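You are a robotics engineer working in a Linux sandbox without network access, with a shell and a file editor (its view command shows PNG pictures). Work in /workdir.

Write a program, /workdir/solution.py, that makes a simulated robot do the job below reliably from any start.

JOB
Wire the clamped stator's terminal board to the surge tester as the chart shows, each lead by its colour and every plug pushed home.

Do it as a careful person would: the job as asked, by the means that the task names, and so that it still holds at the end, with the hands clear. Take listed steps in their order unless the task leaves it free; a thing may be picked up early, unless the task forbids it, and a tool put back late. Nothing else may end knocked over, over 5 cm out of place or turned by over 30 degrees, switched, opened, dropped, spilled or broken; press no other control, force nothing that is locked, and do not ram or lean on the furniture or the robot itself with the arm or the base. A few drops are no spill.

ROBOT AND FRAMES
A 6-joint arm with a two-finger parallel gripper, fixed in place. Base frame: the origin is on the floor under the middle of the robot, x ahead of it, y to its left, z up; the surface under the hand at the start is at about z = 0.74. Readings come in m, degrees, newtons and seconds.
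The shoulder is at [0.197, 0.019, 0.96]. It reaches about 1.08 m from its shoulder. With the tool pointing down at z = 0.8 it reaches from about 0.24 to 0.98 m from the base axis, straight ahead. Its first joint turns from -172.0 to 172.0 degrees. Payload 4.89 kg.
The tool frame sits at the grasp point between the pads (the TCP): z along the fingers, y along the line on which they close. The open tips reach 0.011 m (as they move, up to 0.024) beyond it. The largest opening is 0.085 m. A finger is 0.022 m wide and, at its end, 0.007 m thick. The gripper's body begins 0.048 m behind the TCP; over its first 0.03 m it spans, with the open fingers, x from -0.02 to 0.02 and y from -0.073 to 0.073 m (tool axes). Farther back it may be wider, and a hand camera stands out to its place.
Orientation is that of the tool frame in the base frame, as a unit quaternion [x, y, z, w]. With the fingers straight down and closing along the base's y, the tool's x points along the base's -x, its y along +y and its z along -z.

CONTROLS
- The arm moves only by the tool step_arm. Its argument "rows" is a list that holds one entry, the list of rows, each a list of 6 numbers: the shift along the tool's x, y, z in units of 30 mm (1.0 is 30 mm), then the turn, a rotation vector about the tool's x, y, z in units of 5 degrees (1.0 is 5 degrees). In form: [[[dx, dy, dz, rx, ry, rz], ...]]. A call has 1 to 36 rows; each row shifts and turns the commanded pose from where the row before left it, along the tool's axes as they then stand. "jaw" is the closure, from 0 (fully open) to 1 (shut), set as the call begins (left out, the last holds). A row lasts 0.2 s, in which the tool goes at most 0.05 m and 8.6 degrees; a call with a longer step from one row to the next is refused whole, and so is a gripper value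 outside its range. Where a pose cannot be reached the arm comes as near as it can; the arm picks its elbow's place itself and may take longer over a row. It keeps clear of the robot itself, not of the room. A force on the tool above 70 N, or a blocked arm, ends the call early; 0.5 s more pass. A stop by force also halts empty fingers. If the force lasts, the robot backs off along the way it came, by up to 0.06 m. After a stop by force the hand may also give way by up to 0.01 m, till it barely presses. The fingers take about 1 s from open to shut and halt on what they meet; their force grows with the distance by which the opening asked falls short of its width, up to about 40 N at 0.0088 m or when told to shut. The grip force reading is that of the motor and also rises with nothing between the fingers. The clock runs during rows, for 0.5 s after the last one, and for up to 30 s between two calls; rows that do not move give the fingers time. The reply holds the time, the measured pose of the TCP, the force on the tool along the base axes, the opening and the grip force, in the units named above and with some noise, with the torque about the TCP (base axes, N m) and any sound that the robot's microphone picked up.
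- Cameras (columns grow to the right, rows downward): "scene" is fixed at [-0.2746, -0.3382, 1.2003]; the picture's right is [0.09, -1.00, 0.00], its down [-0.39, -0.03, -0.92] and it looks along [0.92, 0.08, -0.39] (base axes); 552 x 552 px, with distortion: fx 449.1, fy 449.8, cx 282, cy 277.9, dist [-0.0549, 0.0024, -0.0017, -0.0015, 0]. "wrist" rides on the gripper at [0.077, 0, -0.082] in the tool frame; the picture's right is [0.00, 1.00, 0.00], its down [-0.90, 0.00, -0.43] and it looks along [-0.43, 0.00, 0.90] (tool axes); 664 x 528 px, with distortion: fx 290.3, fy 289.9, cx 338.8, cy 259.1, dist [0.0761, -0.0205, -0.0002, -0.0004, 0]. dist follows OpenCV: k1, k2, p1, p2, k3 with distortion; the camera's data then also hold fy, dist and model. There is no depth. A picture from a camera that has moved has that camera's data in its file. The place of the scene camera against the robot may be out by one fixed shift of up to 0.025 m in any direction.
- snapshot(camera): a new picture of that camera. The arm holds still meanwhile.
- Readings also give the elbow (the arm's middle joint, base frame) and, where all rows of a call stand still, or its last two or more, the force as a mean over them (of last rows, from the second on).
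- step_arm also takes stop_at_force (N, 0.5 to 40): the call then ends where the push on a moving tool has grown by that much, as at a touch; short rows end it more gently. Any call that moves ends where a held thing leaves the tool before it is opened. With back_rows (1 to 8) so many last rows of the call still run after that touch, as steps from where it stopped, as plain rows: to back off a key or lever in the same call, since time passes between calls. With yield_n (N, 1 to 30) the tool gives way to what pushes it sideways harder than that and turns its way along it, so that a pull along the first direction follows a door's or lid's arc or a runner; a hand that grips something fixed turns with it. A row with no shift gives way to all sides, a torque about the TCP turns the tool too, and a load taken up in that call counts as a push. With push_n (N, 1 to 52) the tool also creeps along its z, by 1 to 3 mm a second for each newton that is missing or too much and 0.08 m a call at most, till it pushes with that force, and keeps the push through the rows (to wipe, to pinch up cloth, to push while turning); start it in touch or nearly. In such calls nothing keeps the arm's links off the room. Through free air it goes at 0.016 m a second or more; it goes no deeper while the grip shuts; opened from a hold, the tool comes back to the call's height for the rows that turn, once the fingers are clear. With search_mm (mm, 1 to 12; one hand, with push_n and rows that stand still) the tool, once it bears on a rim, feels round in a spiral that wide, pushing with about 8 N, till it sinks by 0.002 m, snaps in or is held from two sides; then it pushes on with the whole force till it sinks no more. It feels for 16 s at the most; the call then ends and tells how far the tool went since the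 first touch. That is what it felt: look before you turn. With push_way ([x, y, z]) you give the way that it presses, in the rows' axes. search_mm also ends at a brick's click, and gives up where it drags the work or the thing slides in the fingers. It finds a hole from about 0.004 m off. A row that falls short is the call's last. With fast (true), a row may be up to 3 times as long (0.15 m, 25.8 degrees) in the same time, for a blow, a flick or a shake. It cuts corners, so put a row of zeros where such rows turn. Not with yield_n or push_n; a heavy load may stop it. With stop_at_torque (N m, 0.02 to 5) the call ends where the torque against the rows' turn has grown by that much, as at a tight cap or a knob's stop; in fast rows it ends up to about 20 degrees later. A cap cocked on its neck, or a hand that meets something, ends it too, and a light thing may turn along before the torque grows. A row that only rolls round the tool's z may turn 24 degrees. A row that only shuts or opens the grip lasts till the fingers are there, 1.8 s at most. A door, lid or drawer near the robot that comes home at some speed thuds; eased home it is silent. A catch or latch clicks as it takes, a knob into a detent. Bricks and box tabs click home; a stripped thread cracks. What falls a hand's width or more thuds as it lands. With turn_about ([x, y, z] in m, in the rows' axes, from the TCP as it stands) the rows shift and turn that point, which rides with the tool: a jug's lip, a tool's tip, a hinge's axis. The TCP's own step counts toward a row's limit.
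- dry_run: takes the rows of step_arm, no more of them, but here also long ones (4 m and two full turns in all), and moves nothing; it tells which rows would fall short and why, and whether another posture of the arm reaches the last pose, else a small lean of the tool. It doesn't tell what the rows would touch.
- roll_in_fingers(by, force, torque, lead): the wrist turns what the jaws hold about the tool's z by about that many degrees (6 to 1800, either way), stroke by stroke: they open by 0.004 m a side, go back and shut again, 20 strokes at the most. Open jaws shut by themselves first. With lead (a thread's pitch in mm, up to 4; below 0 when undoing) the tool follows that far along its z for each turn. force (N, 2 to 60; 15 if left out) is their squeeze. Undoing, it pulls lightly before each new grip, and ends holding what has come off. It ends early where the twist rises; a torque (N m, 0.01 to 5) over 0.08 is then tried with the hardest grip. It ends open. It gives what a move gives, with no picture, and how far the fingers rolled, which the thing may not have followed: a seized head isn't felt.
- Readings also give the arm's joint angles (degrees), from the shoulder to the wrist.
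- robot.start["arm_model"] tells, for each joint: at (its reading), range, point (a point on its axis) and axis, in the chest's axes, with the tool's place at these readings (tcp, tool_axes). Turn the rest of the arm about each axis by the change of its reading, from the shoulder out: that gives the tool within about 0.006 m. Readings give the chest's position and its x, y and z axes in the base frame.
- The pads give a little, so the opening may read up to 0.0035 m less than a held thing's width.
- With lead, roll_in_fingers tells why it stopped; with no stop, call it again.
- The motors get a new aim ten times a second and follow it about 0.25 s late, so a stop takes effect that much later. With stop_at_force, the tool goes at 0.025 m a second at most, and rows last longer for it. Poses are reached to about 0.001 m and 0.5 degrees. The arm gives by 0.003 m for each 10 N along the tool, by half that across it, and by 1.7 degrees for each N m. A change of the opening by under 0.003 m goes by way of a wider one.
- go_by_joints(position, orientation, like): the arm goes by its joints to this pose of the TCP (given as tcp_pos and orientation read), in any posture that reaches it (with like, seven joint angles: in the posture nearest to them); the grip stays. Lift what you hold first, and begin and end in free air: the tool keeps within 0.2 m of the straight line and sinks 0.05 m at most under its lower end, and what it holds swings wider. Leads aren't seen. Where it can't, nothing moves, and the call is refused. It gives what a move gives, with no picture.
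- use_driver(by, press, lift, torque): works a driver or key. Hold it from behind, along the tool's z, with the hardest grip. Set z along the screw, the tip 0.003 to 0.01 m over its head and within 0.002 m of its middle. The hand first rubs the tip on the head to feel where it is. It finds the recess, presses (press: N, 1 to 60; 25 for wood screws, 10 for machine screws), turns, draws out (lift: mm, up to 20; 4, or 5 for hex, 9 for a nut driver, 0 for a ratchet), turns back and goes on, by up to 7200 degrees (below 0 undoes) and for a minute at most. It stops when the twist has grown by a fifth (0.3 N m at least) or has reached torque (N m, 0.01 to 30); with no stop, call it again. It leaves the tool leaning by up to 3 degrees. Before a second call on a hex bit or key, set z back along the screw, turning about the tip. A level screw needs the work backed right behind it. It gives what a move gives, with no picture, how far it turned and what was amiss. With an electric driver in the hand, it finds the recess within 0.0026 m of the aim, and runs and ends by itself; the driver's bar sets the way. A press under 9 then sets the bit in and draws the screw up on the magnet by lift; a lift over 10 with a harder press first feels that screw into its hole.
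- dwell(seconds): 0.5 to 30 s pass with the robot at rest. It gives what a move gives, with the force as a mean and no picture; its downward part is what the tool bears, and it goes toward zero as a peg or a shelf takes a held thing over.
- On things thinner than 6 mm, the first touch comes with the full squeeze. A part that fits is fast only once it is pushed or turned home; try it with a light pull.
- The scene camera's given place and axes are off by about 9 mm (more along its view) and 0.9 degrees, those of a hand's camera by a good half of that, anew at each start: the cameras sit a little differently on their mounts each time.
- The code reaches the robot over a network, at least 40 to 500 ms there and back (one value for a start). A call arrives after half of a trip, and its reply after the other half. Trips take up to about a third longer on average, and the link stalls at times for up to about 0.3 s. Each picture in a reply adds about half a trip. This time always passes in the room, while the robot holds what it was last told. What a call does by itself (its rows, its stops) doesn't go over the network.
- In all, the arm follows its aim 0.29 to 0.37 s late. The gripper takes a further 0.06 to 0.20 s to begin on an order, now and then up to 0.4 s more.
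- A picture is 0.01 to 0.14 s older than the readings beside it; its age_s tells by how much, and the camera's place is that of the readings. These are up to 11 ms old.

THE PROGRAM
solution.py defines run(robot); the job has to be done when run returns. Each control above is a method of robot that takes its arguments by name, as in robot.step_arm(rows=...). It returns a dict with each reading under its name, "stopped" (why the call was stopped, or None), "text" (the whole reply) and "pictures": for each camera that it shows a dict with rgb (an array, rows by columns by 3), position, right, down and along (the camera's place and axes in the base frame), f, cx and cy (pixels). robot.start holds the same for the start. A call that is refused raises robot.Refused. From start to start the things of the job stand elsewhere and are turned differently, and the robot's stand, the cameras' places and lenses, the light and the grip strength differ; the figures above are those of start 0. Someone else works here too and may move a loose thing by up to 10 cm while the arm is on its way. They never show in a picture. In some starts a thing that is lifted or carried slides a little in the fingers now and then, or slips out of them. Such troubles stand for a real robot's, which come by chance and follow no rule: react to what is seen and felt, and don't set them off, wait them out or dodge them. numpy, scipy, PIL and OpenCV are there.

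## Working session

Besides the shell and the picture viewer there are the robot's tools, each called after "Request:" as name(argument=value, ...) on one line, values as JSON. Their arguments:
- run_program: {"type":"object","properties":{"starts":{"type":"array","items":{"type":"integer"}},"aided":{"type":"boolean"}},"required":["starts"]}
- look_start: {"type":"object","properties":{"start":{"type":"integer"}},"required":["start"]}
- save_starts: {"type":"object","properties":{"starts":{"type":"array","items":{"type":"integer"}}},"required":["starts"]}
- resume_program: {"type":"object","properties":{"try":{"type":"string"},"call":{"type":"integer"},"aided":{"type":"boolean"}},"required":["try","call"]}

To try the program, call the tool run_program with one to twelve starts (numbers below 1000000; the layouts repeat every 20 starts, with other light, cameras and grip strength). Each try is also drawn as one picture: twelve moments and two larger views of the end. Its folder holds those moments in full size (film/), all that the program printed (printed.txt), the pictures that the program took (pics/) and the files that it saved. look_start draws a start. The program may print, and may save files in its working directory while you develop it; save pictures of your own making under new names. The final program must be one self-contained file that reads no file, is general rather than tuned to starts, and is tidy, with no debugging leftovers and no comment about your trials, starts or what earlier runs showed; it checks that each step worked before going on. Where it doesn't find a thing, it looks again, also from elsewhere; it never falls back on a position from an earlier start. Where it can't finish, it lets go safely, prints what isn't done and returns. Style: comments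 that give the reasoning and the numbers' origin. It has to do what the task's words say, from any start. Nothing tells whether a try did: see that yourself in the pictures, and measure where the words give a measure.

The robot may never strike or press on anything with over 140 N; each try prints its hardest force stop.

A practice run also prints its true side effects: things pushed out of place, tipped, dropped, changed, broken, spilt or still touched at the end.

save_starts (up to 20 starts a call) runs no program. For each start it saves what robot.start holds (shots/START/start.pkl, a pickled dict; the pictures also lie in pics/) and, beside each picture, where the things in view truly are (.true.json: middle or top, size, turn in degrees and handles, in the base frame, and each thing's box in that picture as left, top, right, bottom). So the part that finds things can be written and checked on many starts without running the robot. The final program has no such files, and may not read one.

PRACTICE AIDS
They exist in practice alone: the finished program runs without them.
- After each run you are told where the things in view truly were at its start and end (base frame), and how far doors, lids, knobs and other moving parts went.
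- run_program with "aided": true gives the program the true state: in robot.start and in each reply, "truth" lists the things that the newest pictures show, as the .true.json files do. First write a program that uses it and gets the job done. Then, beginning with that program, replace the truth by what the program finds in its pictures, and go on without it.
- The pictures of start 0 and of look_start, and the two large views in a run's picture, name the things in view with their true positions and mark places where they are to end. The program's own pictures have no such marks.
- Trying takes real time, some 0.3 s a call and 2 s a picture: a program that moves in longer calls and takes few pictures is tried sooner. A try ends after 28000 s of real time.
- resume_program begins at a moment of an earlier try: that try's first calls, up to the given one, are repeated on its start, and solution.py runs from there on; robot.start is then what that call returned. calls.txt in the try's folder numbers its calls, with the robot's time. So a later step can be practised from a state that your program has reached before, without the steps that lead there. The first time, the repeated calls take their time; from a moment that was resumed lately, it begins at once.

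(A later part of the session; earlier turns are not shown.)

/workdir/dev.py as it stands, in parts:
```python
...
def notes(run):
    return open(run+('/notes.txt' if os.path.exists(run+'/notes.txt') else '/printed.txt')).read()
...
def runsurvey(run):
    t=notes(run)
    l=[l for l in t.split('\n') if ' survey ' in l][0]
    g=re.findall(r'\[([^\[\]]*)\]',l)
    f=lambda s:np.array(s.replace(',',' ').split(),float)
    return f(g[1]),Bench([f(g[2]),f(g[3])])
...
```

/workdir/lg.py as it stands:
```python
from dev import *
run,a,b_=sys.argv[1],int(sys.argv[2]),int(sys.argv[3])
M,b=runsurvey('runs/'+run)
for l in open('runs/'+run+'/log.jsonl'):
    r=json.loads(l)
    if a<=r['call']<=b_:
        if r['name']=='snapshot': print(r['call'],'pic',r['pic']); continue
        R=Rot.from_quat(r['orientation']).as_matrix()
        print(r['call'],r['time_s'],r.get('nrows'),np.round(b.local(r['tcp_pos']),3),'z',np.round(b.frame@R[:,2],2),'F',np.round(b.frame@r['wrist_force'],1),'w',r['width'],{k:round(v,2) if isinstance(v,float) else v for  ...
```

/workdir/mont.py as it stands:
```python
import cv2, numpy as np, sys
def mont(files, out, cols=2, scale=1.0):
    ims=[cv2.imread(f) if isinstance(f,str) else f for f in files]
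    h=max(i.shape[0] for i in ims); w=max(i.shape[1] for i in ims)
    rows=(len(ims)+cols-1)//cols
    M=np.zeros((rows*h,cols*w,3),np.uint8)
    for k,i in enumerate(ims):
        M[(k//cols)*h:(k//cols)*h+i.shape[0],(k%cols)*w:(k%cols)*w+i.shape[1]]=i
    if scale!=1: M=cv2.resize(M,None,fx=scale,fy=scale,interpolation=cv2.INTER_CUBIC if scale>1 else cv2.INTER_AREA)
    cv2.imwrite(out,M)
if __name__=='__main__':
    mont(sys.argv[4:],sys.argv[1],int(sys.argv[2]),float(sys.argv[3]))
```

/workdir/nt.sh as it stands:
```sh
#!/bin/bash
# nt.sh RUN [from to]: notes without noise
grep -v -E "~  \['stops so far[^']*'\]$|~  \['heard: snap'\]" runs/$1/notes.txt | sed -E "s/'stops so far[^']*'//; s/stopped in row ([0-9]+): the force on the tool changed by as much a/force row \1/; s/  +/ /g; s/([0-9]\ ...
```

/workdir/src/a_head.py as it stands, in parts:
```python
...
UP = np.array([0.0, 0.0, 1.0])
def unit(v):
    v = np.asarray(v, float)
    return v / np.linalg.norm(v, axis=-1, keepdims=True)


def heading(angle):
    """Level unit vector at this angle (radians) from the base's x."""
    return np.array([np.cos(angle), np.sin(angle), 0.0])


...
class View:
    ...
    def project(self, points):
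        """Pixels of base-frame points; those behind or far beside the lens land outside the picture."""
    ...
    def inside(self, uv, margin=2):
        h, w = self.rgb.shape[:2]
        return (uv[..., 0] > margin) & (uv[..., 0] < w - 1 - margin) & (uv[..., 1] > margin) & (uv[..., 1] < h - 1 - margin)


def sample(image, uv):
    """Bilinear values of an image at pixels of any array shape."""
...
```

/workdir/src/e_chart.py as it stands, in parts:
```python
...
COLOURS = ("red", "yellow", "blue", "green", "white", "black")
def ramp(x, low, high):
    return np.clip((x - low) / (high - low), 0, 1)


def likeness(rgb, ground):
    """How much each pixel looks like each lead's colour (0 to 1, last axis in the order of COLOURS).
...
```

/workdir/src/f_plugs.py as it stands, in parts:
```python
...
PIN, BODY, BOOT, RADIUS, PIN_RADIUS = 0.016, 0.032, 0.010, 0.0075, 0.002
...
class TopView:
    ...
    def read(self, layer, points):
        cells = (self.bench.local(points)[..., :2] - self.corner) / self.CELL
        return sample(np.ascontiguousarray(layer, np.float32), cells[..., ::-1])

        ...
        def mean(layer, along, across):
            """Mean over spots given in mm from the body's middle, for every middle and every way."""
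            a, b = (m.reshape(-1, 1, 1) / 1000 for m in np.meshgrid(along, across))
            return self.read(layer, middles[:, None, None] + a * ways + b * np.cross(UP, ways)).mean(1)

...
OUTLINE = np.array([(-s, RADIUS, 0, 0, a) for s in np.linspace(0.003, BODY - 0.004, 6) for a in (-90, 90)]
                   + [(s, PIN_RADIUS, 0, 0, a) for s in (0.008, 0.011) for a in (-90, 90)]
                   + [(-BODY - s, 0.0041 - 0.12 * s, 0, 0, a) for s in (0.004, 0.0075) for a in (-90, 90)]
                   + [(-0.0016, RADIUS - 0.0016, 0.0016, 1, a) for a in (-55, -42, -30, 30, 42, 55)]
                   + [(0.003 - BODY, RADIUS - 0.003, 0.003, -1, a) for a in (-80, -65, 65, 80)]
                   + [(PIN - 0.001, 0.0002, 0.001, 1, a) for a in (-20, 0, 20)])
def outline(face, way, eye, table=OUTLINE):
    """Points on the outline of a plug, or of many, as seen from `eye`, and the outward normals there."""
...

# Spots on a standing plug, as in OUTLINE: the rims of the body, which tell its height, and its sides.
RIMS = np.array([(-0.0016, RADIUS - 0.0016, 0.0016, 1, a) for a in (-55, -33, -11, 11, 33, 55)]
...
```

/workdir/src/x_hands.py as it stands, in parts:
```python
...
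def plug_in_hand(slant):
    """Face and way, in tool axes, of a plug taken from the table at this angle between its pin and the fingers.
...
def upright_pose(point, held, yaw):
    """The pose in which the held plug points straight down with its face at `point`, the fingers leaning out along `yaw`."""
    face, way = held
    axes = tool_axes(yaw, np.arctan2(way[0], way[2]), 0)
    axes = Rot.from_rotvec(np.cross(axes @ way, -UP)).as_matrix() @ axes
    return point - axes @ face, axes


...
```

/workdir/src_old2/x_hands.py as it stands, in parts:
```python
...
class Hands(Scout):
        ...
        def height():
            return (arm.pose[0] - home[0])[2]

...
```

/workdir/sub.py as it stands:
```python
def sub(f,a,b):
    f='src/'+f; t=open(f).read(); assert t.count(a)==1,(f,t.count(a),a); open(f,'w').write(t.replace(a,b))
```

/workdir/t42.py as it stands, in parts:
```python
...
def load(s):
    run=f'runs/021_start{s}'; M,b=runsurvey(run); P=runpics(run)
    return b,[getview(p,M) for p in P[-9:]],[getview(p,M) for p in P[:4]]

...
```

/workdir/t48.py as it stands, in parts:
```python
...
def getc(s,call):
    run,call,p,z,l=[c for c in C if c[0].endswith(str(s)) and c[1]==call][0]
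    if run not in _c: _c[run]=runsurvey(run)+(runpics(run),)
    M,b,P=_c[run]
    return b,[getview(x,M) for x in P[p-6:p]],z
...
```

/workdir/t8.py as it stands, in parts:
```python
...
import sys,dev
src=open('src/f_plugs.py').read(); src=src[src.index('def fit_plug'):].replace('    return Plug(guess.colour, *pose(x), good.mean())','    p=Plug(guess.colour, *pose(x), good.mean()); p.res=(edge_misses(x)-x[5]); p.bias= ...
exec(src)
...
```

```bash
cd /workdir && python3 lg.py 023_start113 515 565; ls runs/023_start113 runs/023_start113/film
```

```text
515 1677.2 20 [-0.138 -0.106  0.232] z [-0.61 -0.19 -0.77] F [-0.3 -0.7  0. ] w 0.0854 {'jaw': 0.0}  
516 1682.1 20 [-0.134  0.063  0.18 ] z [ 0.56 -0.66 -0.5 ] F [-0.4  0.5 -0.2] w 0.0854 {'jaw': 0.0}  
517 pic 109
518 1690.4 35 [ 0.068 -0.14   0.392] z [ 0.48  0.05 -0.88] F [-0.4  0.4  0.4] w 0.0854 {}  
519 1695.4 None [ 0.068 -0.139  0.39 ] z [ 0.48  0.05 -0.88] F [-0.   0.7 -0.2] w 0.0854 {'position': [0.5080582237761774, 0.04165916793396338, 1.13], 'orientation': [0.9678666289331606, 0.04500521683922814, 0.24713692451752112, -0.011491718532697818], 'like': [-18.3340852754382, 0.45191223491624, 0.0, 89.22969905150175, -63.735603799430244, -78.90785366023222, -21.030621901877637]}  
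520 1699.1 12 [-0.001 -0.163  0.188] z [ 0.14  0.41 -0.9 ] F [ 0.1 -0.3  0.4] w 0.0241 {'jaw': 0.72}  
521 1703.0 8 [-0.035 -0.149  0.137] z [ 0.1   0.56 -0.82] F [ 0.1 -0.4  0.2] w 0.0241 {'stop_at_force': 5, 'jaw': 0.72}  
522 1706.6 6 [-0.031 -0.117  0.091] z [ 0.1   0.56 -0.82] F [ 0.3 -2.4  3.6] w 0.0245 {'stop_at_force': 7}  
523 1708.5 7 [-0.029 -0.111  0.083] z [ 0.1   0.56 -0.82] F [-0.6 -3.1  5.3] w 0.0245 {'stop_at_force': 7} stopped in row 6: the force on the tool  
524 1709.9 1 [-0.029 -0.114  0.087] z [ 0.09  0.57 -0.82] F [ -2.3 -12.2  12. ] w 0.0075 {'jaw': 1.0}  
525 1711.0 1 [-0.029 -0.116  0.087] z [ 0.09  0.57 -0.82] F [-2.7 -9.8  6.2] w 0.0035 {}  
526 1713.7 1 [-0.029 -0.117  0.087] z [ 0.08  0.57 -0.82] F [-0.9 -0.5  0.1] w 0.0245 {'jaw': 0.72}  
527 1717.1 6 [-0.034 -0.147  0.134] z [ 0.09  0.57 -0.82] F [-0.5 -0.4  0.8] w 0.0245 {'stop_at_force': 4}  
528 1718.5 2 [-0.034 -0.147  0.134] z [ 0.09  0.57 -0.82] F [-0.2 -0.4  0.4] w 0.0245 {'stop_at_force': 4}  
529 1719.8 2 [-0.034 -0.147  0.134] z [ 0.09  0.57 -0.82] F [-0.1 -0.4 -0.3] w 0.0245 {'stop_at_force': 4}  
530 1731.5 13 [0.02  0.096 0.174] z [ 0.15  0.03 -0.99] F [0.5 0.  0.7] w 0.0853 {'stop_at_force': 5, 'jaw': 0.0}  
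531 1734.1 9 [-0.062  0.303  0.248] z [ 0.47  0.12 -0.88] F [-0.7 -0.9  0.2] w 0.0853 {'jaw': 0.0}  
532 pic 110
533 1740.3 11 [0.177 0.123 0.156] z [ 0.28  0.   -0.96] F [0.7 0.  0.5] w 0.0853 {'jaw': 0.0}  
534 pic 111
535 1747.0 15 [-0.203  0.389  0.254] z [ 0.41  0.24 -0.88] F [-0.8  0.2 -0.2] w 0.0853 {'jaw': 0.0}  
536 pic 112
537 1752.5 9 [-0.221  0.151  0.247] z [ 0.47 -0.   -0.88] F [-0.8 -0.2 -0.1] w 0.0853 {'jaw': 0.0}  
538 pic 113
539 1757.9 10 [-0.204 -0.089  0.249] z [ 0.41 -0.23 -0.88] F [ 0.4  0.7 -0.5] w 0.0853 {'jaw': 0.0}  
540 pic 114
541 1763.7 11 [-0.072 -0.33   0.251] z [ 0.47  0.   -0.88] F [ 0.3  0.4 -0.3] w 0.0853 {'jaw': 0.0}  
542 pic 115
543 1769.4 7 [-0.182 -0.402  0.261] z [ 0.33 -0.19 -0.92] F [-0.5 -0.3  0. ] w 0.0853 {'jaw': 0.0}  
544 pic 116
545 1778.4 26 [-0.05   0.337  0.181] z [ 0.47 -0.04 -0.88] F [-0.4 -0.   0.9] w 0.0853 {'jaw': 0.0}  
546 pic 117
547 1784.2 8 [-0.2    0.422  0.182] z [ 0.46  0.13 -0.88] F [ 0.1  0.1 -0.3] w 0.0853 {'jaw': 0.0}  
548 pic 118
549 1789.1 9 [-0.199  0.183  0.183] z [ 0.44 -0.16 -0.88] F [ 0.4  0.2 -0.8] w 0.0853 {'jaw': 0.0}  
550 pic 119
551 1799.4 28 [-0.023  0.049  0.185] z [ 0.5  -0.   -0.87] F [-0.1 -0.9  0.4] w 0.0236 {'jaw': 0.72}  
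552 1802.5 4 [-0.024  0.05   0.136] z [ 0.5  -0.   -0.87] F [-0.3 -0.6  0.6] w 0.0236 {'stop_at_force': 5, 'jaw': 0.72}  
553 1806.1 6 [0.004 0.048 0.087] z [ 0.5   0.   -0.86] F [-1.3  1.1  2.5] w 0.024 {'stop_at_force': 7}  
554 1808.4 7 [0.013 0.05  0.075] z [ 0.5   0.   -0.86] F [-0.3  0.6  1.2] w 0.0233 {'stop_at_force': 7}  
555 1809.8 1 [0.013 0.049 0.074] z [ 0.5  -0.   -0.86] F [-0.2 -3.3  1.5] w 0.0149 {'jaw': 1.0}  
556 1812.8 11 [0.013 0.049 0.104] z [ 0.5   0.   -0.86] F [ 0.1 -0.2 -0.7] w 0.0149 {}  pop
557 1828.7 24 [-0.029  0.046  0.467] z [ 0.72 -0.   -0.7 ] F [-1.  -2.8 -7.5] w 0.0149 {'stop_at_force': 12} stopped in row 10: the force on the tool 
558 1859.6 34 [-0.748  0.375 -0.135] z [ 0.91  0.13 -0.38] F [-36.8 -30.9 -31.4] w 0.0 {'stop_at_force': 12} stopped in row 34: the force on the tool thud
559 1860.4 1 [-0.216  0.503 -0.012] z [ 0.42 -0.53 -0.74] F [-26.4   5.1  -8.8] w 0.0 {'jaw': 0.72} stopped in row 1: the force on the tool  
560 1861.4 1 [-0.213  0.521  0.014] z [ 0.41 -0.52 -0.75] F [ 0.1 -0.3 -0.7] w 0.0 {'stop_at_force': 5}  
561 1862.8 2 [-0.214  0.521  0.014] z [ 0.41 -0.52 -0.75] F [-0.7 -0.  -0.5] w 0.0 {'stop_at_force': 4}  
562 1882.0 19 [-0.158  0.104  0.18 ] z [ 0.73  0.15 -0.67] F [0.4 0.1 0.4] w 0.0 {'stop_at_force': 5, 'jaw': 0.0}  
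563 1883.3 8 [-0.153  0.108  0.25 ] z [ 0.73  0.15 -0.67] F [ 0.4 -0.2  0.1] w 0.0 {}  
564 1889.2 None [-0.121  0.05   0.4  ] z [ 0.63  0.22 -0.75] F [-0.1  0.1  0.1] w 0.0 {'position': [0.3187840268275567, 0.2310090305617333, 1.139997416115624], 'orientation': [0.9213034345765908, 0.15595765865114336, 0.35120185344475274, -0.05945122607988299], 'like': [18.869053624766767, -21.75264908533922, 0.0, 107.00230814882457, -53.01706228852754, -89.7691674509509, -0.25877554376964307]}  
565 1891.9 9 [-0.121  0.051  0.186] z [ 0.63  0.23 -0.74] F [-0.6  0.6 -0.1] w 0.0 {'jaw': 0.0}  
runs/023_start113:
calls.txt
film
film.png
log.jsonl
notes.txt
pics
printed.txt
solution.py

runs/023_start113/film:
00_0s.png
01_54s.png
02_157s.png
03_241s.png
04_361s.png
05_516s.png
06_738s.png
07_1035s.png
08_1425s.png
09_1669s.png
10_1959s.png
11_2289s.png
```

```bash
cd /workdir && grep -l "passed its limit" runs/*/notes.txt; grep -c "" runs/0{15,16,17,18,19,20,21}*/notes.txt | wc -l; grep -H "leant\|thud" runs/0{17,18,19,20,21,23}*/notes.txt | cut -c1-200; echo; grep -H "haul" runs/0{18,19,20,21,23}*/notes.txt | cut -c1-160
```

```text
runs/012_start0/notes.txt
runs/016_start34/notes.txt
runs/023_start113/notes.txt
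53
runs/017_start49/notes.txt:[87 p21 t255.0]   ~ stopped in row 4: the held thing left the tool; the commande ['heard: thud']
runs/020_start17/notes.txt:[252 p49 t795.1]   ~  ['heard: thud']
runs/020_start18/notes.txt:[255 p52 t922.8]   ~  ['heard: thud']
runs/021_start43/notes.txt:[213 p44 t692.0]   ~ stopped in row 12: the held thing left the tool; the command ['heard: thud']
runs/023_start113/notes.txt:[558 p119 t1859.6]   ~ stopped in row 34: the force on the tool passed its limit at ['the forearm leant on something, up to 120 N', 'heard: thud']
runs/023_start121/notes.txt:[263 p63 t1076.3]   ~  ['heard: thud']

runs/020_start17/notes.txt:[277 p61 t894.1] == white white haul 0 1
runs/020_start17/notes.txt:[277 p61 t894.1] haul white -1 [0.0055 0.27   0.0225] 0.0
runs/021_start55/notes.txt:[222 p51 t779.7] == white white haul 0 0
runs/021_start55/notes.txt:[222 p51 t779.7] haul white -1 [0.0055 0.27   0.0225] 0.0
runs/021_start55/notes.txt:[264 p58 t978.2] == white white haul 1 0
runs/021_start55/notes.txt:[264 p58 t978.2] haul white -1 [0.0055 0.27   0.0225] 0.0
runs/021_start73/notes.txt:[83 p26 t292.5] == blue blue haul 0 0
runs/021_start73/notes.txt:[83 p26 t292.5] haul blue -1 [0.0055 0.27   0.0225] 0.0
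runs/023_start110/notes.txt:[58 p21 t240.1] == blue blue haul 0 0
runs/023_start110/notes.txt:[58 p21 t240.1] haul blue -1 [0.0055 0.27   0.0225] -0.0
runs/023_start110/notes.txt:[694 p143 t2222.8] == green green haul 0 0
runs/023_start110/notes.txt:[694 p143 t2222.8] haul green -1 [ 0.0078 -0.27    0.0257] 40.0
runs/023_start111/notes.txt:[548 p99 t1695.5] == red red haul 1 3
runs/023_start111/notes.txt:[548 p99 t1695.5] haul red -1 [ 0.0055 -0.27    0.0225] -10.0
runs/023_start111/notes.txt:[628 p121 t1926.0] == black black haul 0 0
runs/023_start111/notes.txt:[628 p121 t1926.0] haul black -1 [0.0055 0.27   0.0225] -0.0
runs/023_start111/notes.txt:[704 p138 t2209.4] == red red haul 0 4
runs/023_start111/notes.txt:[721 p146 t2251.2] == red red haul 1 5
runs/023_start111/notes.txt:[740 p155 t2303.7] == red red haul 0 6
runs/023_start111/notes.txt:[745 p157 t2313.2] == red red haul 1 10
runs/023_start111/notes.txt:[750 p159 t2325.8] == red red haul 1 11
runs/023_start111/notes.txt:[767 p167 t2374.4] == red red haul 1 12
runs/023_start111/notes.txt:[786 p176 t2426.5] == red red haul 1 13
runs/023_start111/notes.txt:[805 p185 t2482.1] == red red haul 0 14
runs/023_start113/notes.txt:[429 p87 t1367.2] == green green haul 0 0
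runs/023_start113/notes.txt:[429 p87 t1367.2] haul green -1 [0.0055 0.27   0.0225] -0.0
runs/023_start113/notes.txt:[550 p119 t1789.1] == white white haul 0 0
runs/023_start113/notes.txt:[550 p119 t1789.1] haul white -1 [0.0055 0.27   0.0225] -0.0
runs/023_start113/notes.txt:[598 p136 t1981.3] == white white haul 0 1
runs/023_start113/notes.txt:[625 p148 t2080.1] == white white haul 0 5
runs/023_start113/notes.txt:[649 p158 t2163.3] == white white haul 0 9
runs/023_start113/notes.txt:[675 p169 t2250.9] == white white haul 0 13
runs/023_start114/notes.txt:[354 p64 t1184.7] == white white haul 1 3
runs/023_start114/notes.txt:[354 p64 t1184.7] haul white -1 [0.0055 0.27   0.0225] -0.0
runs/023_start118/notes.txt:[147 p32 t425.8] == white white haul 2 5
runs/023_start118/notes.txt:[164 p35 t478.6] == white white haul 2 6
runs/023_start118/notes.txt:[219 p44 t720.6] == white white haul 2 9
runs/023_start118/notes.txt:[235 p47 t791.1] == white white haul 2 10
runs/023_start119/notes.txt:[493 p95 t1453.1] == blue blue haul 0 0
runs/023_start119/notes.txt:[493 p95 t1453.1] haul blue -1 [ 0.0055 -0.27    0.0225] -10.0
runs/023_start120/notes.txt:[523 p113 t1811.8] == green green haul 0 0
runs/023_start120/notes.txt:[523 p113 t1811.8] haul green -1 [ 0.0055 -0.27    0.0225] 30.0
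runs/023_start120/notes.txt:[578 p128 t1976.4] == green green haul 0 1
runs/023_start120/notes.txt:[597 p137 t2024.2] == green green haul 0 5
runs/023_start120/notes.txt:[616 p146 t2071.3] == green green haul 0 9
runs/023_start120/notes.txt:[635 p155 t2119.2] == green green haul 0 13
runs/023_start121/notes.txt:[58 p21 t247.1] == blue blue haul 0 0
runs/023_start121/notes.txt:[58 p21 t247.1] haul blue -1 [0.0055 0.27   0.0225] -10.0
runs/023_start121/notes.txt:[251 p63 t970.6] == blue blue haul 0 0
runs/023_start121/notes.txt:[251 p63 t970.6] haul blue -1 [0.0055 0.27   0.0225] -10.0
runs/023_start121/notes.txt:[521 p114 t1963.4] == white white haul 0 2
runs/023_start121/notes.txt:[521 p114 t1963.4] haul white -1 [0.0055 0.27   0.0225] 0.0
```

```bash
cd /workdir && grep -B4 -A4 "passed its limit" runs/016_start34/notes.txt | cut -c1-200; echo; ./nt.sh 023_start110 50 75; echo; ./nt.sh 023_start121 50 75; echo; ./nt.sh 023_start121 245 275; echo; ./nt.sh 021_start73 80 100; ./nt.sh 021_start55 220 290
```

```text
[228 p47 t737.4] == white 10 move_plug 1 0
[228 p47 t737.4] move [-0.1052  0.0449  0.0075] [-0.12    0.      0.0075] 97.7115 -0.016 -1 0 0.0
[231 p48 t757.6] near 0.8485 [-0.7204  1.0882  0.3409] 0.021
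[233 p48 t762.8]   ~ stopped in row 7: the force on the tool changed by as much a []
[234 p48 t764.5]   ~ stopped in row 1: the force on the tool passed its limit at  []
[234 p48 t764.5] grip 0.006 [ 3.2  -1.59 10.19]
[234 p48 t764.5] trouble the fingers closed to 6.0 mm, not on what they were meant for alone
[239 p49 t780.4] seen whi 1.00 -1.9, ['bla', 'bla']
[241 p50 t790.1] == white 10 connect 1 1

[58 p21 t240.1] == blue blue haul 0 0
[58 p21 t240.1] haul blue -1 [0.005 0.27 0.022] -0.0
[63 p21 t260.8] grip 0.014 [-0.84 0.54 2.72]
[64 p21 t263.7] ~ ['heard: pop']
[67 p21 t335.2] ~ force row 9 []

[58 p21 t247.1] == blue blue haul 0 0
[58 p21 t247.1] haul blue -1 [0.005 0.27 0.022] -10.0
[63 p21 t267.6] grip 0.014 [0.06 0.5 0.47]
[64 p21 t270.6] ~ ['heard: pop']

[251 p63 t970.6] == blue blue haul 0 0
[251 p63 t970.6] haul blue -1 [0.005 0.27 0.022] -10.0
[256 p63 t989.8] grip 0.014 [-0.03 0.12 0.32]
[257 p63 t992.8] ~ ['heard: pop']
[263 p63 t1076.3] ~ ['heard: thud']

[83 p26 t292.5] == blue blue haul 0 0
[83 p26 t292.5] haul blue -1 [0.005 0.27 0.022] 0.0
[88 p26 t314.2] grip 0.014 [-0.24 -0.24 -0.16]
[89 p26 t317.2] ~ ['heard: pop']
[96 p27 t397.1] seen red 1.00 12.4, red 1.00 12.0, blu 1.00 10.8, blu 0.97 6.2, whi 1.00 4.1, whi 1.00 3.8, []
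[96 p27 t397.1] == white 2 connect 2 0
[96 p27 t397.1] plan -1 30.0 50.0 [0.156 0.376 0.007]
[98 p28 t407.7] near 1.0 [-1.018 0.394 0.293] -0.005
[222 p51 t779.7] == white white haul 0 0
[222 p51 t779.7] haul white -1 [0.005 0.27 0.022] 0.0
[227 p51 t801.2] grip 0.014 [-1.3 -0.47 2.39]
[228 p51 t804.3] ~ ['heard: pop']
[231 p51 t876.7] ~ stopped in row 10: the force on the tool changed by as much []
[235 p52 t882.9] seen whi 1.00 3.4, whi 0.94 3.4, []
[237 p53 t889.7] == white 2 connect 2 1
[237 p53 t889.7] plan 1 35.0 -10.0 [-0.129 0.313 0.007 ]
[242 p54 t906.5] near 1.0 [ 0.212 -0.601 0.613] -0.003
[245 p54 t913.1] grip 0.015 [0.06 0.1 0.07]
[249 p56 t936.0] held [0.006 0. 0.038 ] [ 0.577 -0. 0.816] 0.573 -1.0 0.2
[252 p56 t944.8] ~ force row 6 []
[252 p56 t944.8] in [0. 0. 0.] [ 1.080 0.537 14.767] [0.9 0.2 0.6]
[253 p56 t947.9] in [-0.696 0.121 0. ] [-0.519 0.837 6.067] [-0.58 -0.94 3.25]
[254 p56 t950.7] home [ 0.1 0.1 -0.632] [-4.34 -0.42 13.54] 1
[256 p56 t953.5] flat 0.2 [ 0.6 -0.44 0.61]
[262 p57 t971.1] seen whi 0.88 -0.0, []
[264 p58 t978.2] == white 10 connect 1 0
[264 p58 t978.2] == white 10 move_plug 1 0
[264 p58 t978.2] == white 10 draw_cable 1 0
[264 p58 t978.2] == white white haul 1 0
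[264 p58 t978.2] haul white -1 [0.005 0.27 0.022] 0.0
[271 p58 t1010.8] grip 0.014 [-0.28 -0.32 0.51]
[272 p58 t1013.8] ~ ['heard: pop']
[279 p59 t1092.0] seen whi 0.97 4.5, whi 0.94 3.4, []
[281 p60 t1098.5] == white 2 connect 2 1
[281 p60 t1098.5] plan -1 35.0 70.0 [0.039 0.268 0.007]
[283 p61 t1104.7] near 1.0 [-0.546 0.444 0.374] -0.000
[286 p61 t1111.5] grip 0.014 [ 0.06 -0.15 0.18]
[290 p63 t1137.4] held [ 0.006 -0. 0.037] [0.57 0. 0.821] 0.0 -1.7 -0.2
```

```bash
cd /workdir && cat t47.py; echo ----; cat t48.py; echo ----; cat t42.py | head -30; echo ---; cat dev.py
```

```text
from dev import *
import pickle
WANT=['green','black','white','red','yellow','blue','red','yellow','blue','black','white','green']
def checks(batch):
    out=[]
    for run in sorted(glob.glob(f'runs/{batch}_start*')):
        M,b=runsurvey(run); P=runpics(run)
        L=[json.loads(l) for l in open(run+'/log.jsonl')]
        for l in notes(run).split('\n'):
            if ' doubted ' in l:
                call,p=map(int,re.match(r'\[(\d+) p(\d+)',l).groups())
                z=np.full(12,np.nan)
                for r in L[max(call-12,0):call+1]:
                    for t in r.get('truth') or []:
                        if t['name'].endswith('plug'):
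                            c=np.array(t['centre']); d=np.linalg.norm(b.sockets[:,:2]-c[:2],axis=1); k=d.argmin()
                            if d[k]<0.006 and t['name'].startswith(WANT[k]) and c[2]>0.785: z[k]=(c[2]-0.7932)*1000
                out.append((run,call,p,z,l))
    return out
if __name__=='__main__':
    C=checks('023'); pickle.dump(C,open('checks.pkl','wb'))
    for run,call,p,z,l in C: print(run[-3:],call,p,' '.join('  . ' if np.isnan(x) else '%4.0f'%x for x in z),l.split('doubted')[1].split(']')[0])
----
from dev import *
import pickle
C=pickle.load(open('checks.pkl','rb'))
_c={}
def getc(s,call):
    run,call,p,z,l=[c for c in C if c[0].endswith(str(s)) and c[1]==call][0]
    if run not in _c: _c[run]=runsurvey(run)+(runpics(run),)
    M,b,P=_c[run]
    return b,[getview(x,M) for x in P[p-6:p]],z
def crops(V,pt,draw=True,k=3.5):
    ims=[]
    for v in V:
        c=v.project(pt+0.02*UP).astype(int); c=np.clip(c,0,[663,527]); im=cv2.resize(cv2.copyMakeBorder(v.rgb,40,40,40,40,0)[c[1]:c[1]+80,c[0]:c[0]+80],None,fx=k,fy=k,interpolation=cv2.INTER_CUBIC).copy()
        if draw:
          for q in v.project(outline(pt,-UP,v.pos,np.vstack([RIMS,SIDES]))[0]): cv2.circle(im,tuple(((q-c+40+0.5)*k-0.5).round().astype(int)),1,(255,0,255),-1)
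        ims.append(im[:,:,::-1])
    return ims
if __name__=='__main__':
    ims=[]
    for a in sys.argv[1:]:
        s,call,k=map(int,a.split(':')); b,V,z=getc(s,call); ims+=crops(V,b.sockets[k]); print(a,z[k],[b.local(v.pos).round(2) for v in V])
    mont(ims,'v/a.png',6,1)
----
from dev import *
import pickle
ENDS=np.array([(-0.0016, RADIUS - 0.0016, 0.0016, 1, a) for a in (-50,-30,-10,10,30,50)]
  +[(0.003 - BODY, RADIUS - 0.003, 0.003, -1, a) for a in (-70,-55,-40,40,55,70)])
SIDES=np.array([(-s, RADIUS, 0, 0, a) for s in np.linspace(0.012, BODY - 0.004, 4) for a in (-90, 90)])
def edges(view,faces,table,d=0.0006):
    pts,nor=outline(faces,-UP+0*faces,view.pos,table)
    uv=[view.project(pts+s*nor) for s in (-d,d)]
    a,b=(sample(view.tones,x) for x in uv)
    ok=view.inside(uv[0])&(sample(view.hand,uv[0])==0)
    return np.tanh(np.linalg.norm(b-a,axis=-1)/(np.abs(a+b)+60).sum(-1)/0.07)**0.7, ok
dz=np.arange(-14,14.1,0.5)/1000
def load(s):
    run=f'runs/021_start{s}'; M,b=runsurvey(run); P=runpics(run)
    return b,[getview(p,M) for p in P[-9:]],[getview(p,M) for p in P[:4]]

def plot(curves,name='v/a.png',cols=4,lo=0.1,hi=1.0):
    ims=[]
    for k,cs in enumerate(curves):
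        im=np.full((300,450,3),255,np.uint8)
        for x in (-10,-5,0,5,10): cv2.line(im,(int(225+x*16),0),(int(225+x*16),300),(200,200,200))
        for y in np.arange(0.2,1,0.2): cv2.line(im,(0,int(300*(hi-y)/(hi-lo))),(450,int(300*(hi-y)/(hi-lo))),(200,200,200))
        for j,c in enumerate(cs):
            col=tuple(int(x) for x in cv2.cvtColor(np.uint8([[[j*17%180,255,200]]]),cv2.COLOR_HSV2BGR)[0,0])
            cv2.polylines(im,[np.c_[225+dz*16000,300*(hi-c)/(hi-lo)].astype(np.int32)],False,col,1,cv2.LINE_AA)
        cv2.putText(im,str(k),(5,20),0,0.7,(0,0,0),2); cv2.rectangle(im,(0,0),(449,299),(0,0,0)); ims.append(im)
    mont(ims,name,cols,1)
if __name__=='__main__':
  C=[[] for k in range(12)]
  for s in (42,43,45,46,48,69,51,55,73,76):
---
import json,glob,os,sys
for f in sorted(glob.glob('/workdir/src/[a-y]_*.py')): exec(compile(open(f).read(),f,'exec'))
np.set_printoptions(precision=4,suppress=True,linewidth=200)
def loadpic(stem):
    d=json.load(open(stem+'.json')); d['rgb']=cv2.imread(stem+'.png')[:,:,::-1].copy(); return d
def save(name,rgb,scale=1):
    if scale!=1: rgb=cv2.resize(rgb,None,fx=scale,fy=scale,interpolation=cv2.INTER_CUBIC)
    cv2.imwrite(name,rgb[:,:,::-1] if rgb.ndim==3 else rgb)
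from mont import mont
import re
def runpics(run):
    """list of (stem, truth, last reading) for each snapshot of a run"""
    stems=[f[:-4] for f in sorted(glob.glob(run+'/pics/*.png')) if '/000_' not in f]
    out=[];last=None;rd=None
    for l in open(run+'/log.jsonl'):
        r=json.loads(l)
        if r.get('truth') is not None: last=r['truth']
        if 'tcp_pos' in r: rd=r
        if r['name']=='snapshot' and len(out)<len(stems): out.append((stems[len(out)],last,rd))
    return out
def notes(run):
    return open(run+('/notes.txt' if os.path.exists(run+'/notes.txt') else '/printed.txt')).read()
def note(*a): pass
def runsurvey(run):
    t=notes(run)
    l=[l for l in t.split('\n') if ' survey ' in l][0]
    g=re.findall(r'\[([^\[\]]*)\]',l)
    f=lambda s:np.array(s.replace(',',' ').split(),float)
    return f(g[1]),Bench([f(g[2]),f(g[3])])
def getview(item,M):
    stem,T,rd=item
    v=View(loadpic(stem),M)
    v.tool=(np.array(rd['tcp_pos']),Rot.from_quat(rd['orientation']).as_matrix())
    v.hand=hand_in_picture(v,v.tool,rd['width']); return v
def trueplugs(T):
    return [(t['name'].split()[0],np.array(t['centre']),t['yaw'],t['tilt']) for t in (T or []) if t['name'].endswith('plug')]
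def drawplug(im,v,p,col=(255,0,255),k=1):
    for q in v.project(outline(p.face,p.way,v.pos)[0]):
        cv2.circle(im,tuple(((q+0.5)*k-0.5).round().astype(int)),1,col,-1)
```

```bash
cd /workdir && cp -r src src_old8 && python3 - <<'EOF'
from sub import sub
s=open('src/f_plugs.py').read()
i=s.index('# Spots on a standing plug')
s=s[:i]+'''# Spots on a standing plug, as in OUTLINE: eight on its sides, and then the rims of its body, which tell its height.
STANDING = np.array([(-s, radius, 0, 0, a) for s, radius in ((0.014, RADIUS), (0.02, RADIUS), (0.026, RADIUS), (0.037, 0.0035)) for a in (-90, 90)]
                    + [(-0.0016, RADIUS - 0.0016, 0.0016, 1, a) for a in (-55, -33, -11, 11, 33, 55)]
                    + [(0.003 - BODY, RADIUS - 0.003, 0.003, -1, a) for a in (-70, -55, -40, 40, 55, 70)]
                    + [(0.003 - BODY, RADIUS - 0.003, 0.003, 1, a) for a in (-50, -30, -10, 10, 30, 50)])


def could_be(colour, rgb, ground):
    """How well pixels would suit an upright plug of this colour, lit or shaded, on a panel as bright as `ground`."""
    like, light = likeness(rgb, ground), rgb.mean(-1) / ground
    if colour == "white":
        return ramp(like[..., :4].max(-1), 0.5, 0.1) * ramp(light, 0.45, 0.65)
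    if colour == "black":
        return ramp(like[..., :4].max(-1), 0.7, 0.3) * ramp(light, 0.65, 0.45)
    return ramp(like[..., COLOURS.index(colour)], 0.2, 0.7)


def standing_plug(views, socket, colour):
    """How clearly a plug of this colour shows in a socket, and how much better it fits flush than 4 to 13 mm high.

    A spot scores 1 if the picture's edge runs along the outline there with that colour inside, and 0 by chance."""
    heights = np.r_[-0.001:0.0011:0.001, 0.004:0.0131:0.001]
    faces, scores, weights = socket + heights[:, None] * UP, [], []
    for view in views:
        points, normals = outline(faces, 0 * faces - UP, view.pos, STANDING)
        uv = view.project(points)
        out = unit(view.project(points + 0.001 * normals) - uv + 1e-9)
        pairs = [(sample(view.tones, uv + 0.7 * step), sample(view.tones, uv - 0.7 * step)) for step in (out, out[..., ::-1] * [1, -1])]
        across, along = (((a - b) ** 2).sum(-1) / ((a + b).sum(-1) + 180) ** 2 for a, b in pairs)
        panel = sample(view.rgb, view.project(socket + 0.02 * np.array([heading(a) for a in np.linspace(0, 6.2, 24)])))
        own = could_be(colour, sample(view.rgb, uv - 1.5 * out), np.percentile(panel.mean(1), 70) + 1)
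        scores.append(own * (across - along) / (across + along + 1e-4))
        # A view counts the more, the nearer and flatter it is and the less of the plug's body other leads hide.
        ray, free = view.pos - socket, np.all(view.inside(uv) & (sample(view.hand, uv) == 0))
        weights.append(free * np.linalg.norm(ray[:2]) / (ray @ ray) * (own[1:6, :6].mean() + 0.05) + 1e-9)
    score = np.average(scores, axis=0, weights=weights)
    sides, rims = score[:, :8].mean(1), score[:, 8:].mean(1)
    return (sides + rims).max(), rims[:3].max() - rims[3:].max()
'''
open('src/f_plugs.py','w').write(s)
EOF
cat > t51.py <<'EOF'
from t48 import *
import t42
WANT=['green','black','white','red','yellow','blue','red','yellow','blue','black','white','green']
D=[]
for run,call,p,z,l in C:
    s=int(run[-3:]); b,V,z=getc(s,call)
    for k in range(12): D.append((s,call,k,z[k],*standing_plug(V,b.sockets[k],WANT[k])))
for s in (42,43,45,46,48,69,51,55,73,76):
    b,V,E=t42.load(s)
    for k in range(12):
        D.append((s,0,k,0.0,*standing_plug([V[i] for i in (1,2,3,5,6,7)],b.sockets[k],WANT[k])))
        D.append((s,1,k,-99,*standing_plug(E[1:],b.sockets[k],WANT[k])))
D=np.array(D); pickle.dump(D,open('stand.pkl','wb'))
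s,call,k,z,pres,fl=D.T
for name,m in (('other',k!=10),('white',k==10)):
    print(name,'home n',(m&(np.abs(z)<1.5)).sum(),'flush',np.sort(fl[m&(np.abs(z)<1.5)])[:6].round(2),'pres',np.sort(pres[m&(np.abs(z)<1.5)])[:6].round(2))
    print(name,'proud',np.sort(fl[m&(z>4)])[::-1][:14].round(2),'pres',np.sort(pres[m&(z>4)])[:6].round(2))
    print(name,'empty pres',np.sort(pres[m&(z<-50)])[::-1][:10].round(2))
print('unknown, low:')
for d in D[np.isnan(z)]:
    if d[4]<0.45 or d[5]<0.03: print(d.round(2))
EOF
python3 t51.py
```

```text
other home n 572 flush [-0.02 -0.01  0.01  0.01  0.01  0.02] pres [0.29 0.38 0.39 0.44 0.45 0.47]
other proud [-0.11 -0.17 -0.18 -0.28 -0.36 -0.38 -0.4  -0.49] pres [0.44 0.7  0.75 0.78 0.81 1.02]
other empty pres [0.49 0.42 0.39 0.37 0.32 0.29 0.26 0.19 0.16 0.15]
white home n 50 flush [-0.    0.02  0.03  0.04  0.04  0.04] pres [0.24 0.28 0.3  0.3  0.31 0.32]
white proud [ 0.05  0.04  0.04  0.03  0.03  0.02  0.01 -0.02 -0.05 -0.06 -0.15 -0.15 -0.25] pres [0.25 0.31 0.34 0.36 0.36 0.37]
white empty pres [0.22 0.16 0.05 0.05 0.04 0.04 0.04 0.03 0.02 0.02]
unknown, low:
[110.  81.   0.  nan   0.   0.]
[110.    81.     1.      nan   0.25  -0.07]
[110.    81.     2.      nan  -0.03  -0.06]
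[110.    81.     3.      nan   0.03  -0.03]
[110.    81.     4.      nan   0.02   0.04]
[110.  81.   5.  nan   0.   0.]
[110.    81.     6.      nan   0.19   0.14]
[110.    81.     7.      nan   0.2    0.14]
[110.    81.     8.      nan   0.14   0.11]
[110.    81.     9.      nan   0.19  -0.12]
[110.    81.    10.      nan   0.07  -0.06]
[110.    81.    11.      nan   0.03  -0.01]
[110.   555.    11.      nan   0.39  -0.07]
[110.   609.     0.      nan   0.15   0.  ]
[110.   636.     0.      nan   0.02  -0.08]
[110.   663.     0.      nan   0.01  -0.03]
[110. 723.   0.  nan   0.   0.]
[110.   723.    11.      nan   0.07  -0.08]
[111.   471.     3.      nan   0.07  -0.03]
[111. 575.   3.  nan   0.   0.]
[111.   575.     6.      nan   0.14  -0.05]
[111.   575.     9.      nan   0.19  -0.11]
[111. 596.   3.  nan   0.   0.]
[111.   596.     6.      nan   0.06  -0.03]
[111.   596.     9.      nan   0.08  -0.07]
[111.   651.     1.      nan   0.05  -0.04]
[111. 651.   3.  nan   0.   0.]
[111.   651.     6.      nan   0.22  -0.03]
[111.   651.     9.      nan   0.05  -0.  ]
[111. 818.   3.  nan   0.   0.]
[111.   818.     6.      nan   0.21  -0.03]
[113.   374.     0.      nan   1.18  -0.63]
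[113.   374.    11.      nan   0.1   -0.02]
[113. 454.   0.  nan   0.   0.]
[113.   454.    11.      nan   0.08  -0.06]
[113.   576.     2.      nan   0.02  -0.03]
[113.   689.     2.      nan   0.04  -0.02]
[114. 379.   0.  nan   0.   0.]
[114.   379.     1.      nan   0.06  -0.05]
[114.   379.     2.      nan   0.07  -0.07]
[114.   379.     4.      nan   0.03  -0.01]
[114.   379.     7.      nan   0.12  -0.05]
[114.   379.     9.      nan   0.03  -0.07]
[114.   379.    10.      nan   0.08  -0.05]
[114.   379.    11.      nan   0.04  -0.07]
[119.   451.     5.      nan   0.08  -0.09]
[119. 518.   5.  nan   0.   0.]
[119.   518.     8.      nan   0.13   0.02]
[120. 121.   0.  nan   0.   0.]
[120.   121.     1.      nan   0.04  -0.04]
[120.   121.     2.      nan   0.05  -0.07]
[120.   121.     4.      nan   0.04   0.03]
[120.   121.     7.      nan   0.18  -0.03]
[120.   121.     9.      nan   0.05  -0.05]
[120.   121.    10.      nan   0.05   0.02]
[120.   121.    11.      nan   0.06  -0.13]
[120.   494.     0.      nan   0.09   0.02]
[120.   546.     0.      nan   0.06  -0.02]
[120.   546.    11.      nan  -0.01  -0.03]
[120.   648.     0.      nan   0.05  -0.02]
[120.   648.    11.      nan   0.01  -0.01]
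[121.  81.   0.  nan   0.   0.]
[121.    81.     1.      nan   0.26  -0.04]
[121.    81.     2.      nan  -0.02  -0.03]
[121.    81.     3.      nan   0.03  -0.04]
[121.    81.     4.      nan   0.14   0.07]
[121.  81.   5.  nan   0.   0.]
[121.    81.     6.      nan   0.19   0.13]
[121.    81.     7.      nan   0.15   0.1 ]
[121.    81.     8.      nan   0.2    0.16]
[121.    81.     9.      nan   0.11   0.02]
[121.    81.    10.      nan   0.04  -0.03]
[121.    81.    11.      nan   0.17   0.1 ]
[121. 276.   0.  nan   0.   0.]
[121.   276.     1.      nan   0.05  -0.04]
[121.   276.     2.      nan   0.06  -0.1 ]
[121.   276.     4.      nan   0.03  -0.03]
[121. 276.   5.  nan   0.   0.]
[121.   276.     7.      nan   0.17  -0.05]
[121.  276.    8.    nan   0.1  -0. ]
[121.   276.     9.      nan   0.06  -0.15]
[121.   276.    10.      nan   0.02   0.02]
[121.   276.    11.      nan   0.1   -0.07]
[121. 544.   0.  nan   0.   0.]
[121.   544.     1.      nan   0.04  -0.04]
[121.   544.     2.      nan   0.08  -0.09]
[121.   544.     4.      nan   0.05  -0.03]
[121.   544.     7.      nan   0.13  -0.03]
[121.   544.     9.      nan   0.08  -0.17]
[121.   544.    10.      nan   0.07  -0.03]
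[121.   544.    11.      nan   0.09  -0.09]
[121. 696.   0.  nan   0.   0.]
[121.   696.     1.      nan   0.03  -0.02]
[121.   696.     4.      nan   0.03  -0.04]
[121.   696.     7.      nan   0.13  -0.01]
[121.   696.     9.      nan   0.03  -0.07]
[121.   696.    11.      nan   0.13  -0.14]
```

```bash
cd /workdir && cat > t52.py <<'EOF'
from dev import *
held=plug_in_hand(np.radians(35))
for run in sorted(glob.glob('runs/023_start*')):
    M,b=runsurvey(run); L=[json.loads(l) for l in open(run+'/log.jsonl')]
    for l in notes(run).split('\n'):
        if '] press ' in l:
            call=int(re.match(r'\[(\d+)',l).group(1)); s,w,yaw,sense=l.split('press ')[1].split()
            home=upright_pose(b.sockets[int(s)]+UP*0.005,held,b.yaw+np.radians(float(yaw)))
            r=L[call-2]
            print(run[-3:],call,s,w,yaw,((np.array(r['tcp_pos'])-home[0])@home[1]*1000).round(1),np.linalg.norm(np.array(r['tcp_pos'])-home[0]).round(4),(r['stopped'] or '')[:20])
EOF
python3 t52.py; grep -H "INJECT " runs/023*/notes.txt | cut -c1-100
```

```text
110 478 3 0.015 -70.0 [-0.2  1.3  0.2] 0.0013 
110 492 4 0.0148 0.0 [-0.  -0.5  0.1] 0.0005 
110 560 0 0.0147 -90.0 [2.5 0.5 0. ] 0.0026 
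110 572 4 0.0148 -80.0 [2.  0.6 0.1] 0.0021 
110 586 11 0.0146 90.0 [ 0.3  0.  -0.1] 0.0003 
110 614 0 0.0148 -90.0 [ 0.7 -1.7  0.5] 0.0019 
110 641 4 0.0149 80.0 [ 1.  -0.3  0.7] 0.0013 
110 668 0 0.0001 10.0 [ 1.3 -0.4 -0.6] 0.0015 
111 476 3 0.0001 -40.0 [ 1.   1.2 -0.1] 0.0016 
111 485 9 0.0149 -70.0 [-1.4 -0.4 -1.1] 0.0018 
111 580 9 0.0029 -30.0 [ 0.7  1.1 -0.6] 0.0014 
111 601 10 0.0147 -60.0 [-0.   0.   1.2] 0.0012 
112 331 4 0.0147 0.0 [ 1.7 -0.6  0.2] 0.0019 
113 379 0 0.0148 10.0 [ 1.   0.1 -0.8] 0.0013 
113 392 4 0.0152 0.0 [-1.3  0.3 -0.5] 0.0014 
113 405 11 0.0 50.0 [ 0.2 -0.9 -0.1] 0.0009 
113 524 10 0.0075 80.0 [-0.2 -0.1 -4.5] 0.0045 stopped in row 6: th
114 669 10 0.0148 0.0 [ 0.1 -0.3 -0.1] 0.0003 
115 414 8 0.0147 80.0 [ 0.3 -0.  -0.4] 0.0005 
116 351 1 0.0145 10.0 [ 0.4 -0.2 -0.3] 0.0006 
116 364 10 0.0147 0.0 [ 0.3 -0.1 -0. ] 0.0004 
117 421 10 0.0149 0.0 [-0.5  1.3 -0.4] 0.0014 
117 477 5 0.0148 70.0 [ 1.2 -0.7 -0.5] 0.0015 
117 503 10 0.0144 0.0 [-0.7 -1.7 -2.2] 0.0029 
118 552 3 0.0147 -50.0 [ 0.5 -0.3 -0.6] 0.0008 
118 578 10 0.0148 10.0 [ 0.4  0.1 -1.4] 0.0014 
119 456 3 0.0147 -30.0 [-1.2 -2.4  1.3] 0.003 
119 471 5 0.0029 70.0 [0.  0.5 0.2] 0.0006 
120 499 0 0.0 10.0 [ 0.3 -0.   0.2] 0.0003 
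120 551 10 0.0147 40.0 [ 0.5  0.4 -0.1] 0.0006 
121 894 1 0.015 -10.0 [-0.3  0.1 -0.9] 0.0009 
121 907 7 0.0146 -10.0 [-0.   0.3 -0.1] 0.0003 
runs/023_start110/notes.txt:[526 p110 t1782.7] INJECT 11 False False 0.0149
runs/023_start110/notes.txt:[537 p110 t1815.1] INJECT 0 True True 0.0149
runs/023_start111/notes.txt:[431 p82 t1360.7] INJECT 10 False False 0.0148
runs/023_start111/notes.txt:[442 p82 t1395.5] INJECT 9 False False 0.0148
runs/023_start111/notes.txt:[453 p82 t1427.9] INJECT 3 True True 0.0147
runs/023_start112/notes.txt:[299 p61 t993.2] INJECT 10 False False 0.015
runs/023_start112/notes.txt:[310 p61 t1029.3] INJECT 4 False False 0.0148
runs/023_start113/notes.txt:[336 p71 t1115.2] INJECT 4 False False 0.0149
runs/023_start113/notes.txt:[346 p71 t1140.4] INJECT 0 False False 0.0149
runs/023_start113/notes.txt:[358 p71 t1178.4] INJECT 11 True True 0.0148
runs/023_start114/notes.txt:[642 p126 t2191.9] INJECT 10 False False 0.0147
runs/023_start115/notes.txt:[381 p77 t1383.0] INJECT 10 False False 0.0147
runs/023_start115/notes.txt:[391 p77 t1418.7] INJECT 8 False False 0.0145
runs/023_start116/notes.txt:[320 p68 t1166.0] INJECT 10 False False 0.0147
runs/023_start116/notes.txt:[330 p68 t1192.1] INJECT 1 False False 0.0149
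runs/023_start117/notes.txt:[445 p92 t1356.0] INJECT 10 False False 0.0151
runs/023_start117/notes.txt:[456 p92 t1388.7] INJECT 5 False False 0.0148
runs/023_start118/notes.txt:[520 p102 t1785.1] INJECT 10 False False 0.0148
runs/023_start118/notes.txt:[531 p102 t1820.3] INJECT 3 False False 0.0153
runs/023_start119/notes.txt:[409 p80 t1227.4] INJECT 10 False False 0.0147
runs/023_start119/notes.txt:[419 p80 t1253.7] INJECT 3 False False 0.0149
runs/023_start119/notes.txt:[431 p80 t1290.0] INJECT 5 True True 0.015
runs/023_start120/notes.txt:[467 p97 t1650.0] INJECT 10 False False 0.0146
runs/023_start120/notes.txt:[478 p97 t1686.9] INJECT 0 False True 0.0148
runs/023_start121/notes.txt:[863 p179 t3186.2] INJECT 7 False False 0.0149
runs/023_start121/notes.txt:[873 p179 t3212.0] INJECT 1 False False 0.0149
```

```bash
cd /workdir && cat > t53.py <<'EOF'
from t48 import *
import t42
WANT=['green','black','white','red','yellow','blue','red','yellow','blue','black','white','green']
src=open('src/f_plugs.py').read(); i=src.index('def standing_plug'); f=src[i:].replace('def standing_plug','def sp').replace("return (sides + rims).max(), rims[:3].max() - rims[3:].max()","return score")
exec(f)
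D=[]
old=pickle.load(open('stand.pkl','rb')); old={(int(d[0]),int(d[1]),int(d[2])):d for d in old}
for run,call,p,z,l in C:
    s=int(run[-3:]); b,V,z=getc(s,call)
    for k in range(12):
        zz=z[k]
        if np.isnan(zz): zz=-99 if old[(s,call,k)][4]<0.27 else 50
        D.append((s,call,k,zz,sp(V,b.sockets[k],WANT[k])))
for s in (42,43,45,46,48,69,51,55,73,76):
    b,V,E=t42.load(s)
    for k in range(12):
        D.append((s,0,k,0.0,sp([V[i] for i in (1,2,3,5,6,7)],b.sockets[k],WANT[k])))
        D.append((s,1,k,-98,sp(E[1:],b.sockets[k],WANT[k])))
pickle.dump(D,open('stand2.pkl','wb'))
EOF
python3 t53.py; cat > t54.py <<'EOF'
import pickle,numpy as np
np.set_printoptions(precision=2,suppress=True,linewidth=200)
D=pickle.load(open('stand2.pkl','rb'))
z=np.array([d[3] for d in D]);k=np.array([d[2] for d in D]);S=np.array([d[4] for d in D])
for name,pts in (('sides',np.r_[0:8]),('sides+top',np.r_[0:8,14:20]),('top',np.r_[14:20]),('upper',np.r_[2:8,14:20]),('all',np.r_[0:26]),('sides+top+near',np.r_[0:8,14:26])):
    p=S[:,:,pts].mean(2).max(1)
    print(name,'| other there',np.sort(p[(z>-50)&(k!=10)])[:5],'empty',np.sort(p[(z==-99)&(k!=10)])[-4:],np.sort(p[(z==-98)&(k!=10)])[-3:],'| white',np.sort(p[(z>-50)&(k==10)])[:4],'empty',np.sort(p[(z<-50)&(k==10)])[-3:])
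EOF
python3 t54.py
```

```text
sides | other there [0.19 0.23 0.24 0.24 0.25] empty [0.1  0.17 0.18 0.24] [0.35 0.38 0.43] | white [0.23 0.24 0.25 0.26] empty [0.05 0.06 0.13]
sides+top | other there [0.17 0.2  0.22 0.23 0.25] empty [0.1  0.1  0.11 0.15] [0.18 0.19 0.22] | white [0.14 0.14 0.15 0.18] empty [0.06 0.08 0.08]
top | other there [0.02 0.15 0.17 0.22 0.24] empty [0.22 0.24 0.25 0.27] [0.19 0.21 0.26] | white [0.02 0.03 0.03 0.06] empty [0.15 0.15 0.16]
upper | other there [0.15 0.19 0.21 0.21 0.24] empty [0.11 0.11 0.12 0.17] [0.22 0.24 0.25] | white [0.13 0.14 0.16 0.16] empty [0.06 0.07 0.09]
all | other there [0.14 0.14 0.18 0.19 0.2 ] empty [0.14 0.14 0.15 0.16] [0.21 0.21 0.24] | white [0.07 0.08 0.09 0.09] empty [0.06 0.09 0.14]
sides+top+near | other there [0.13 0.14 0.17 0.19 0.21] empty [0.08 0.11 0.14 0.15] [0.2  0.22 0.24] | white [0.1  0.12 0.12 0.12] empty [0.06 0.08 0.11]
```

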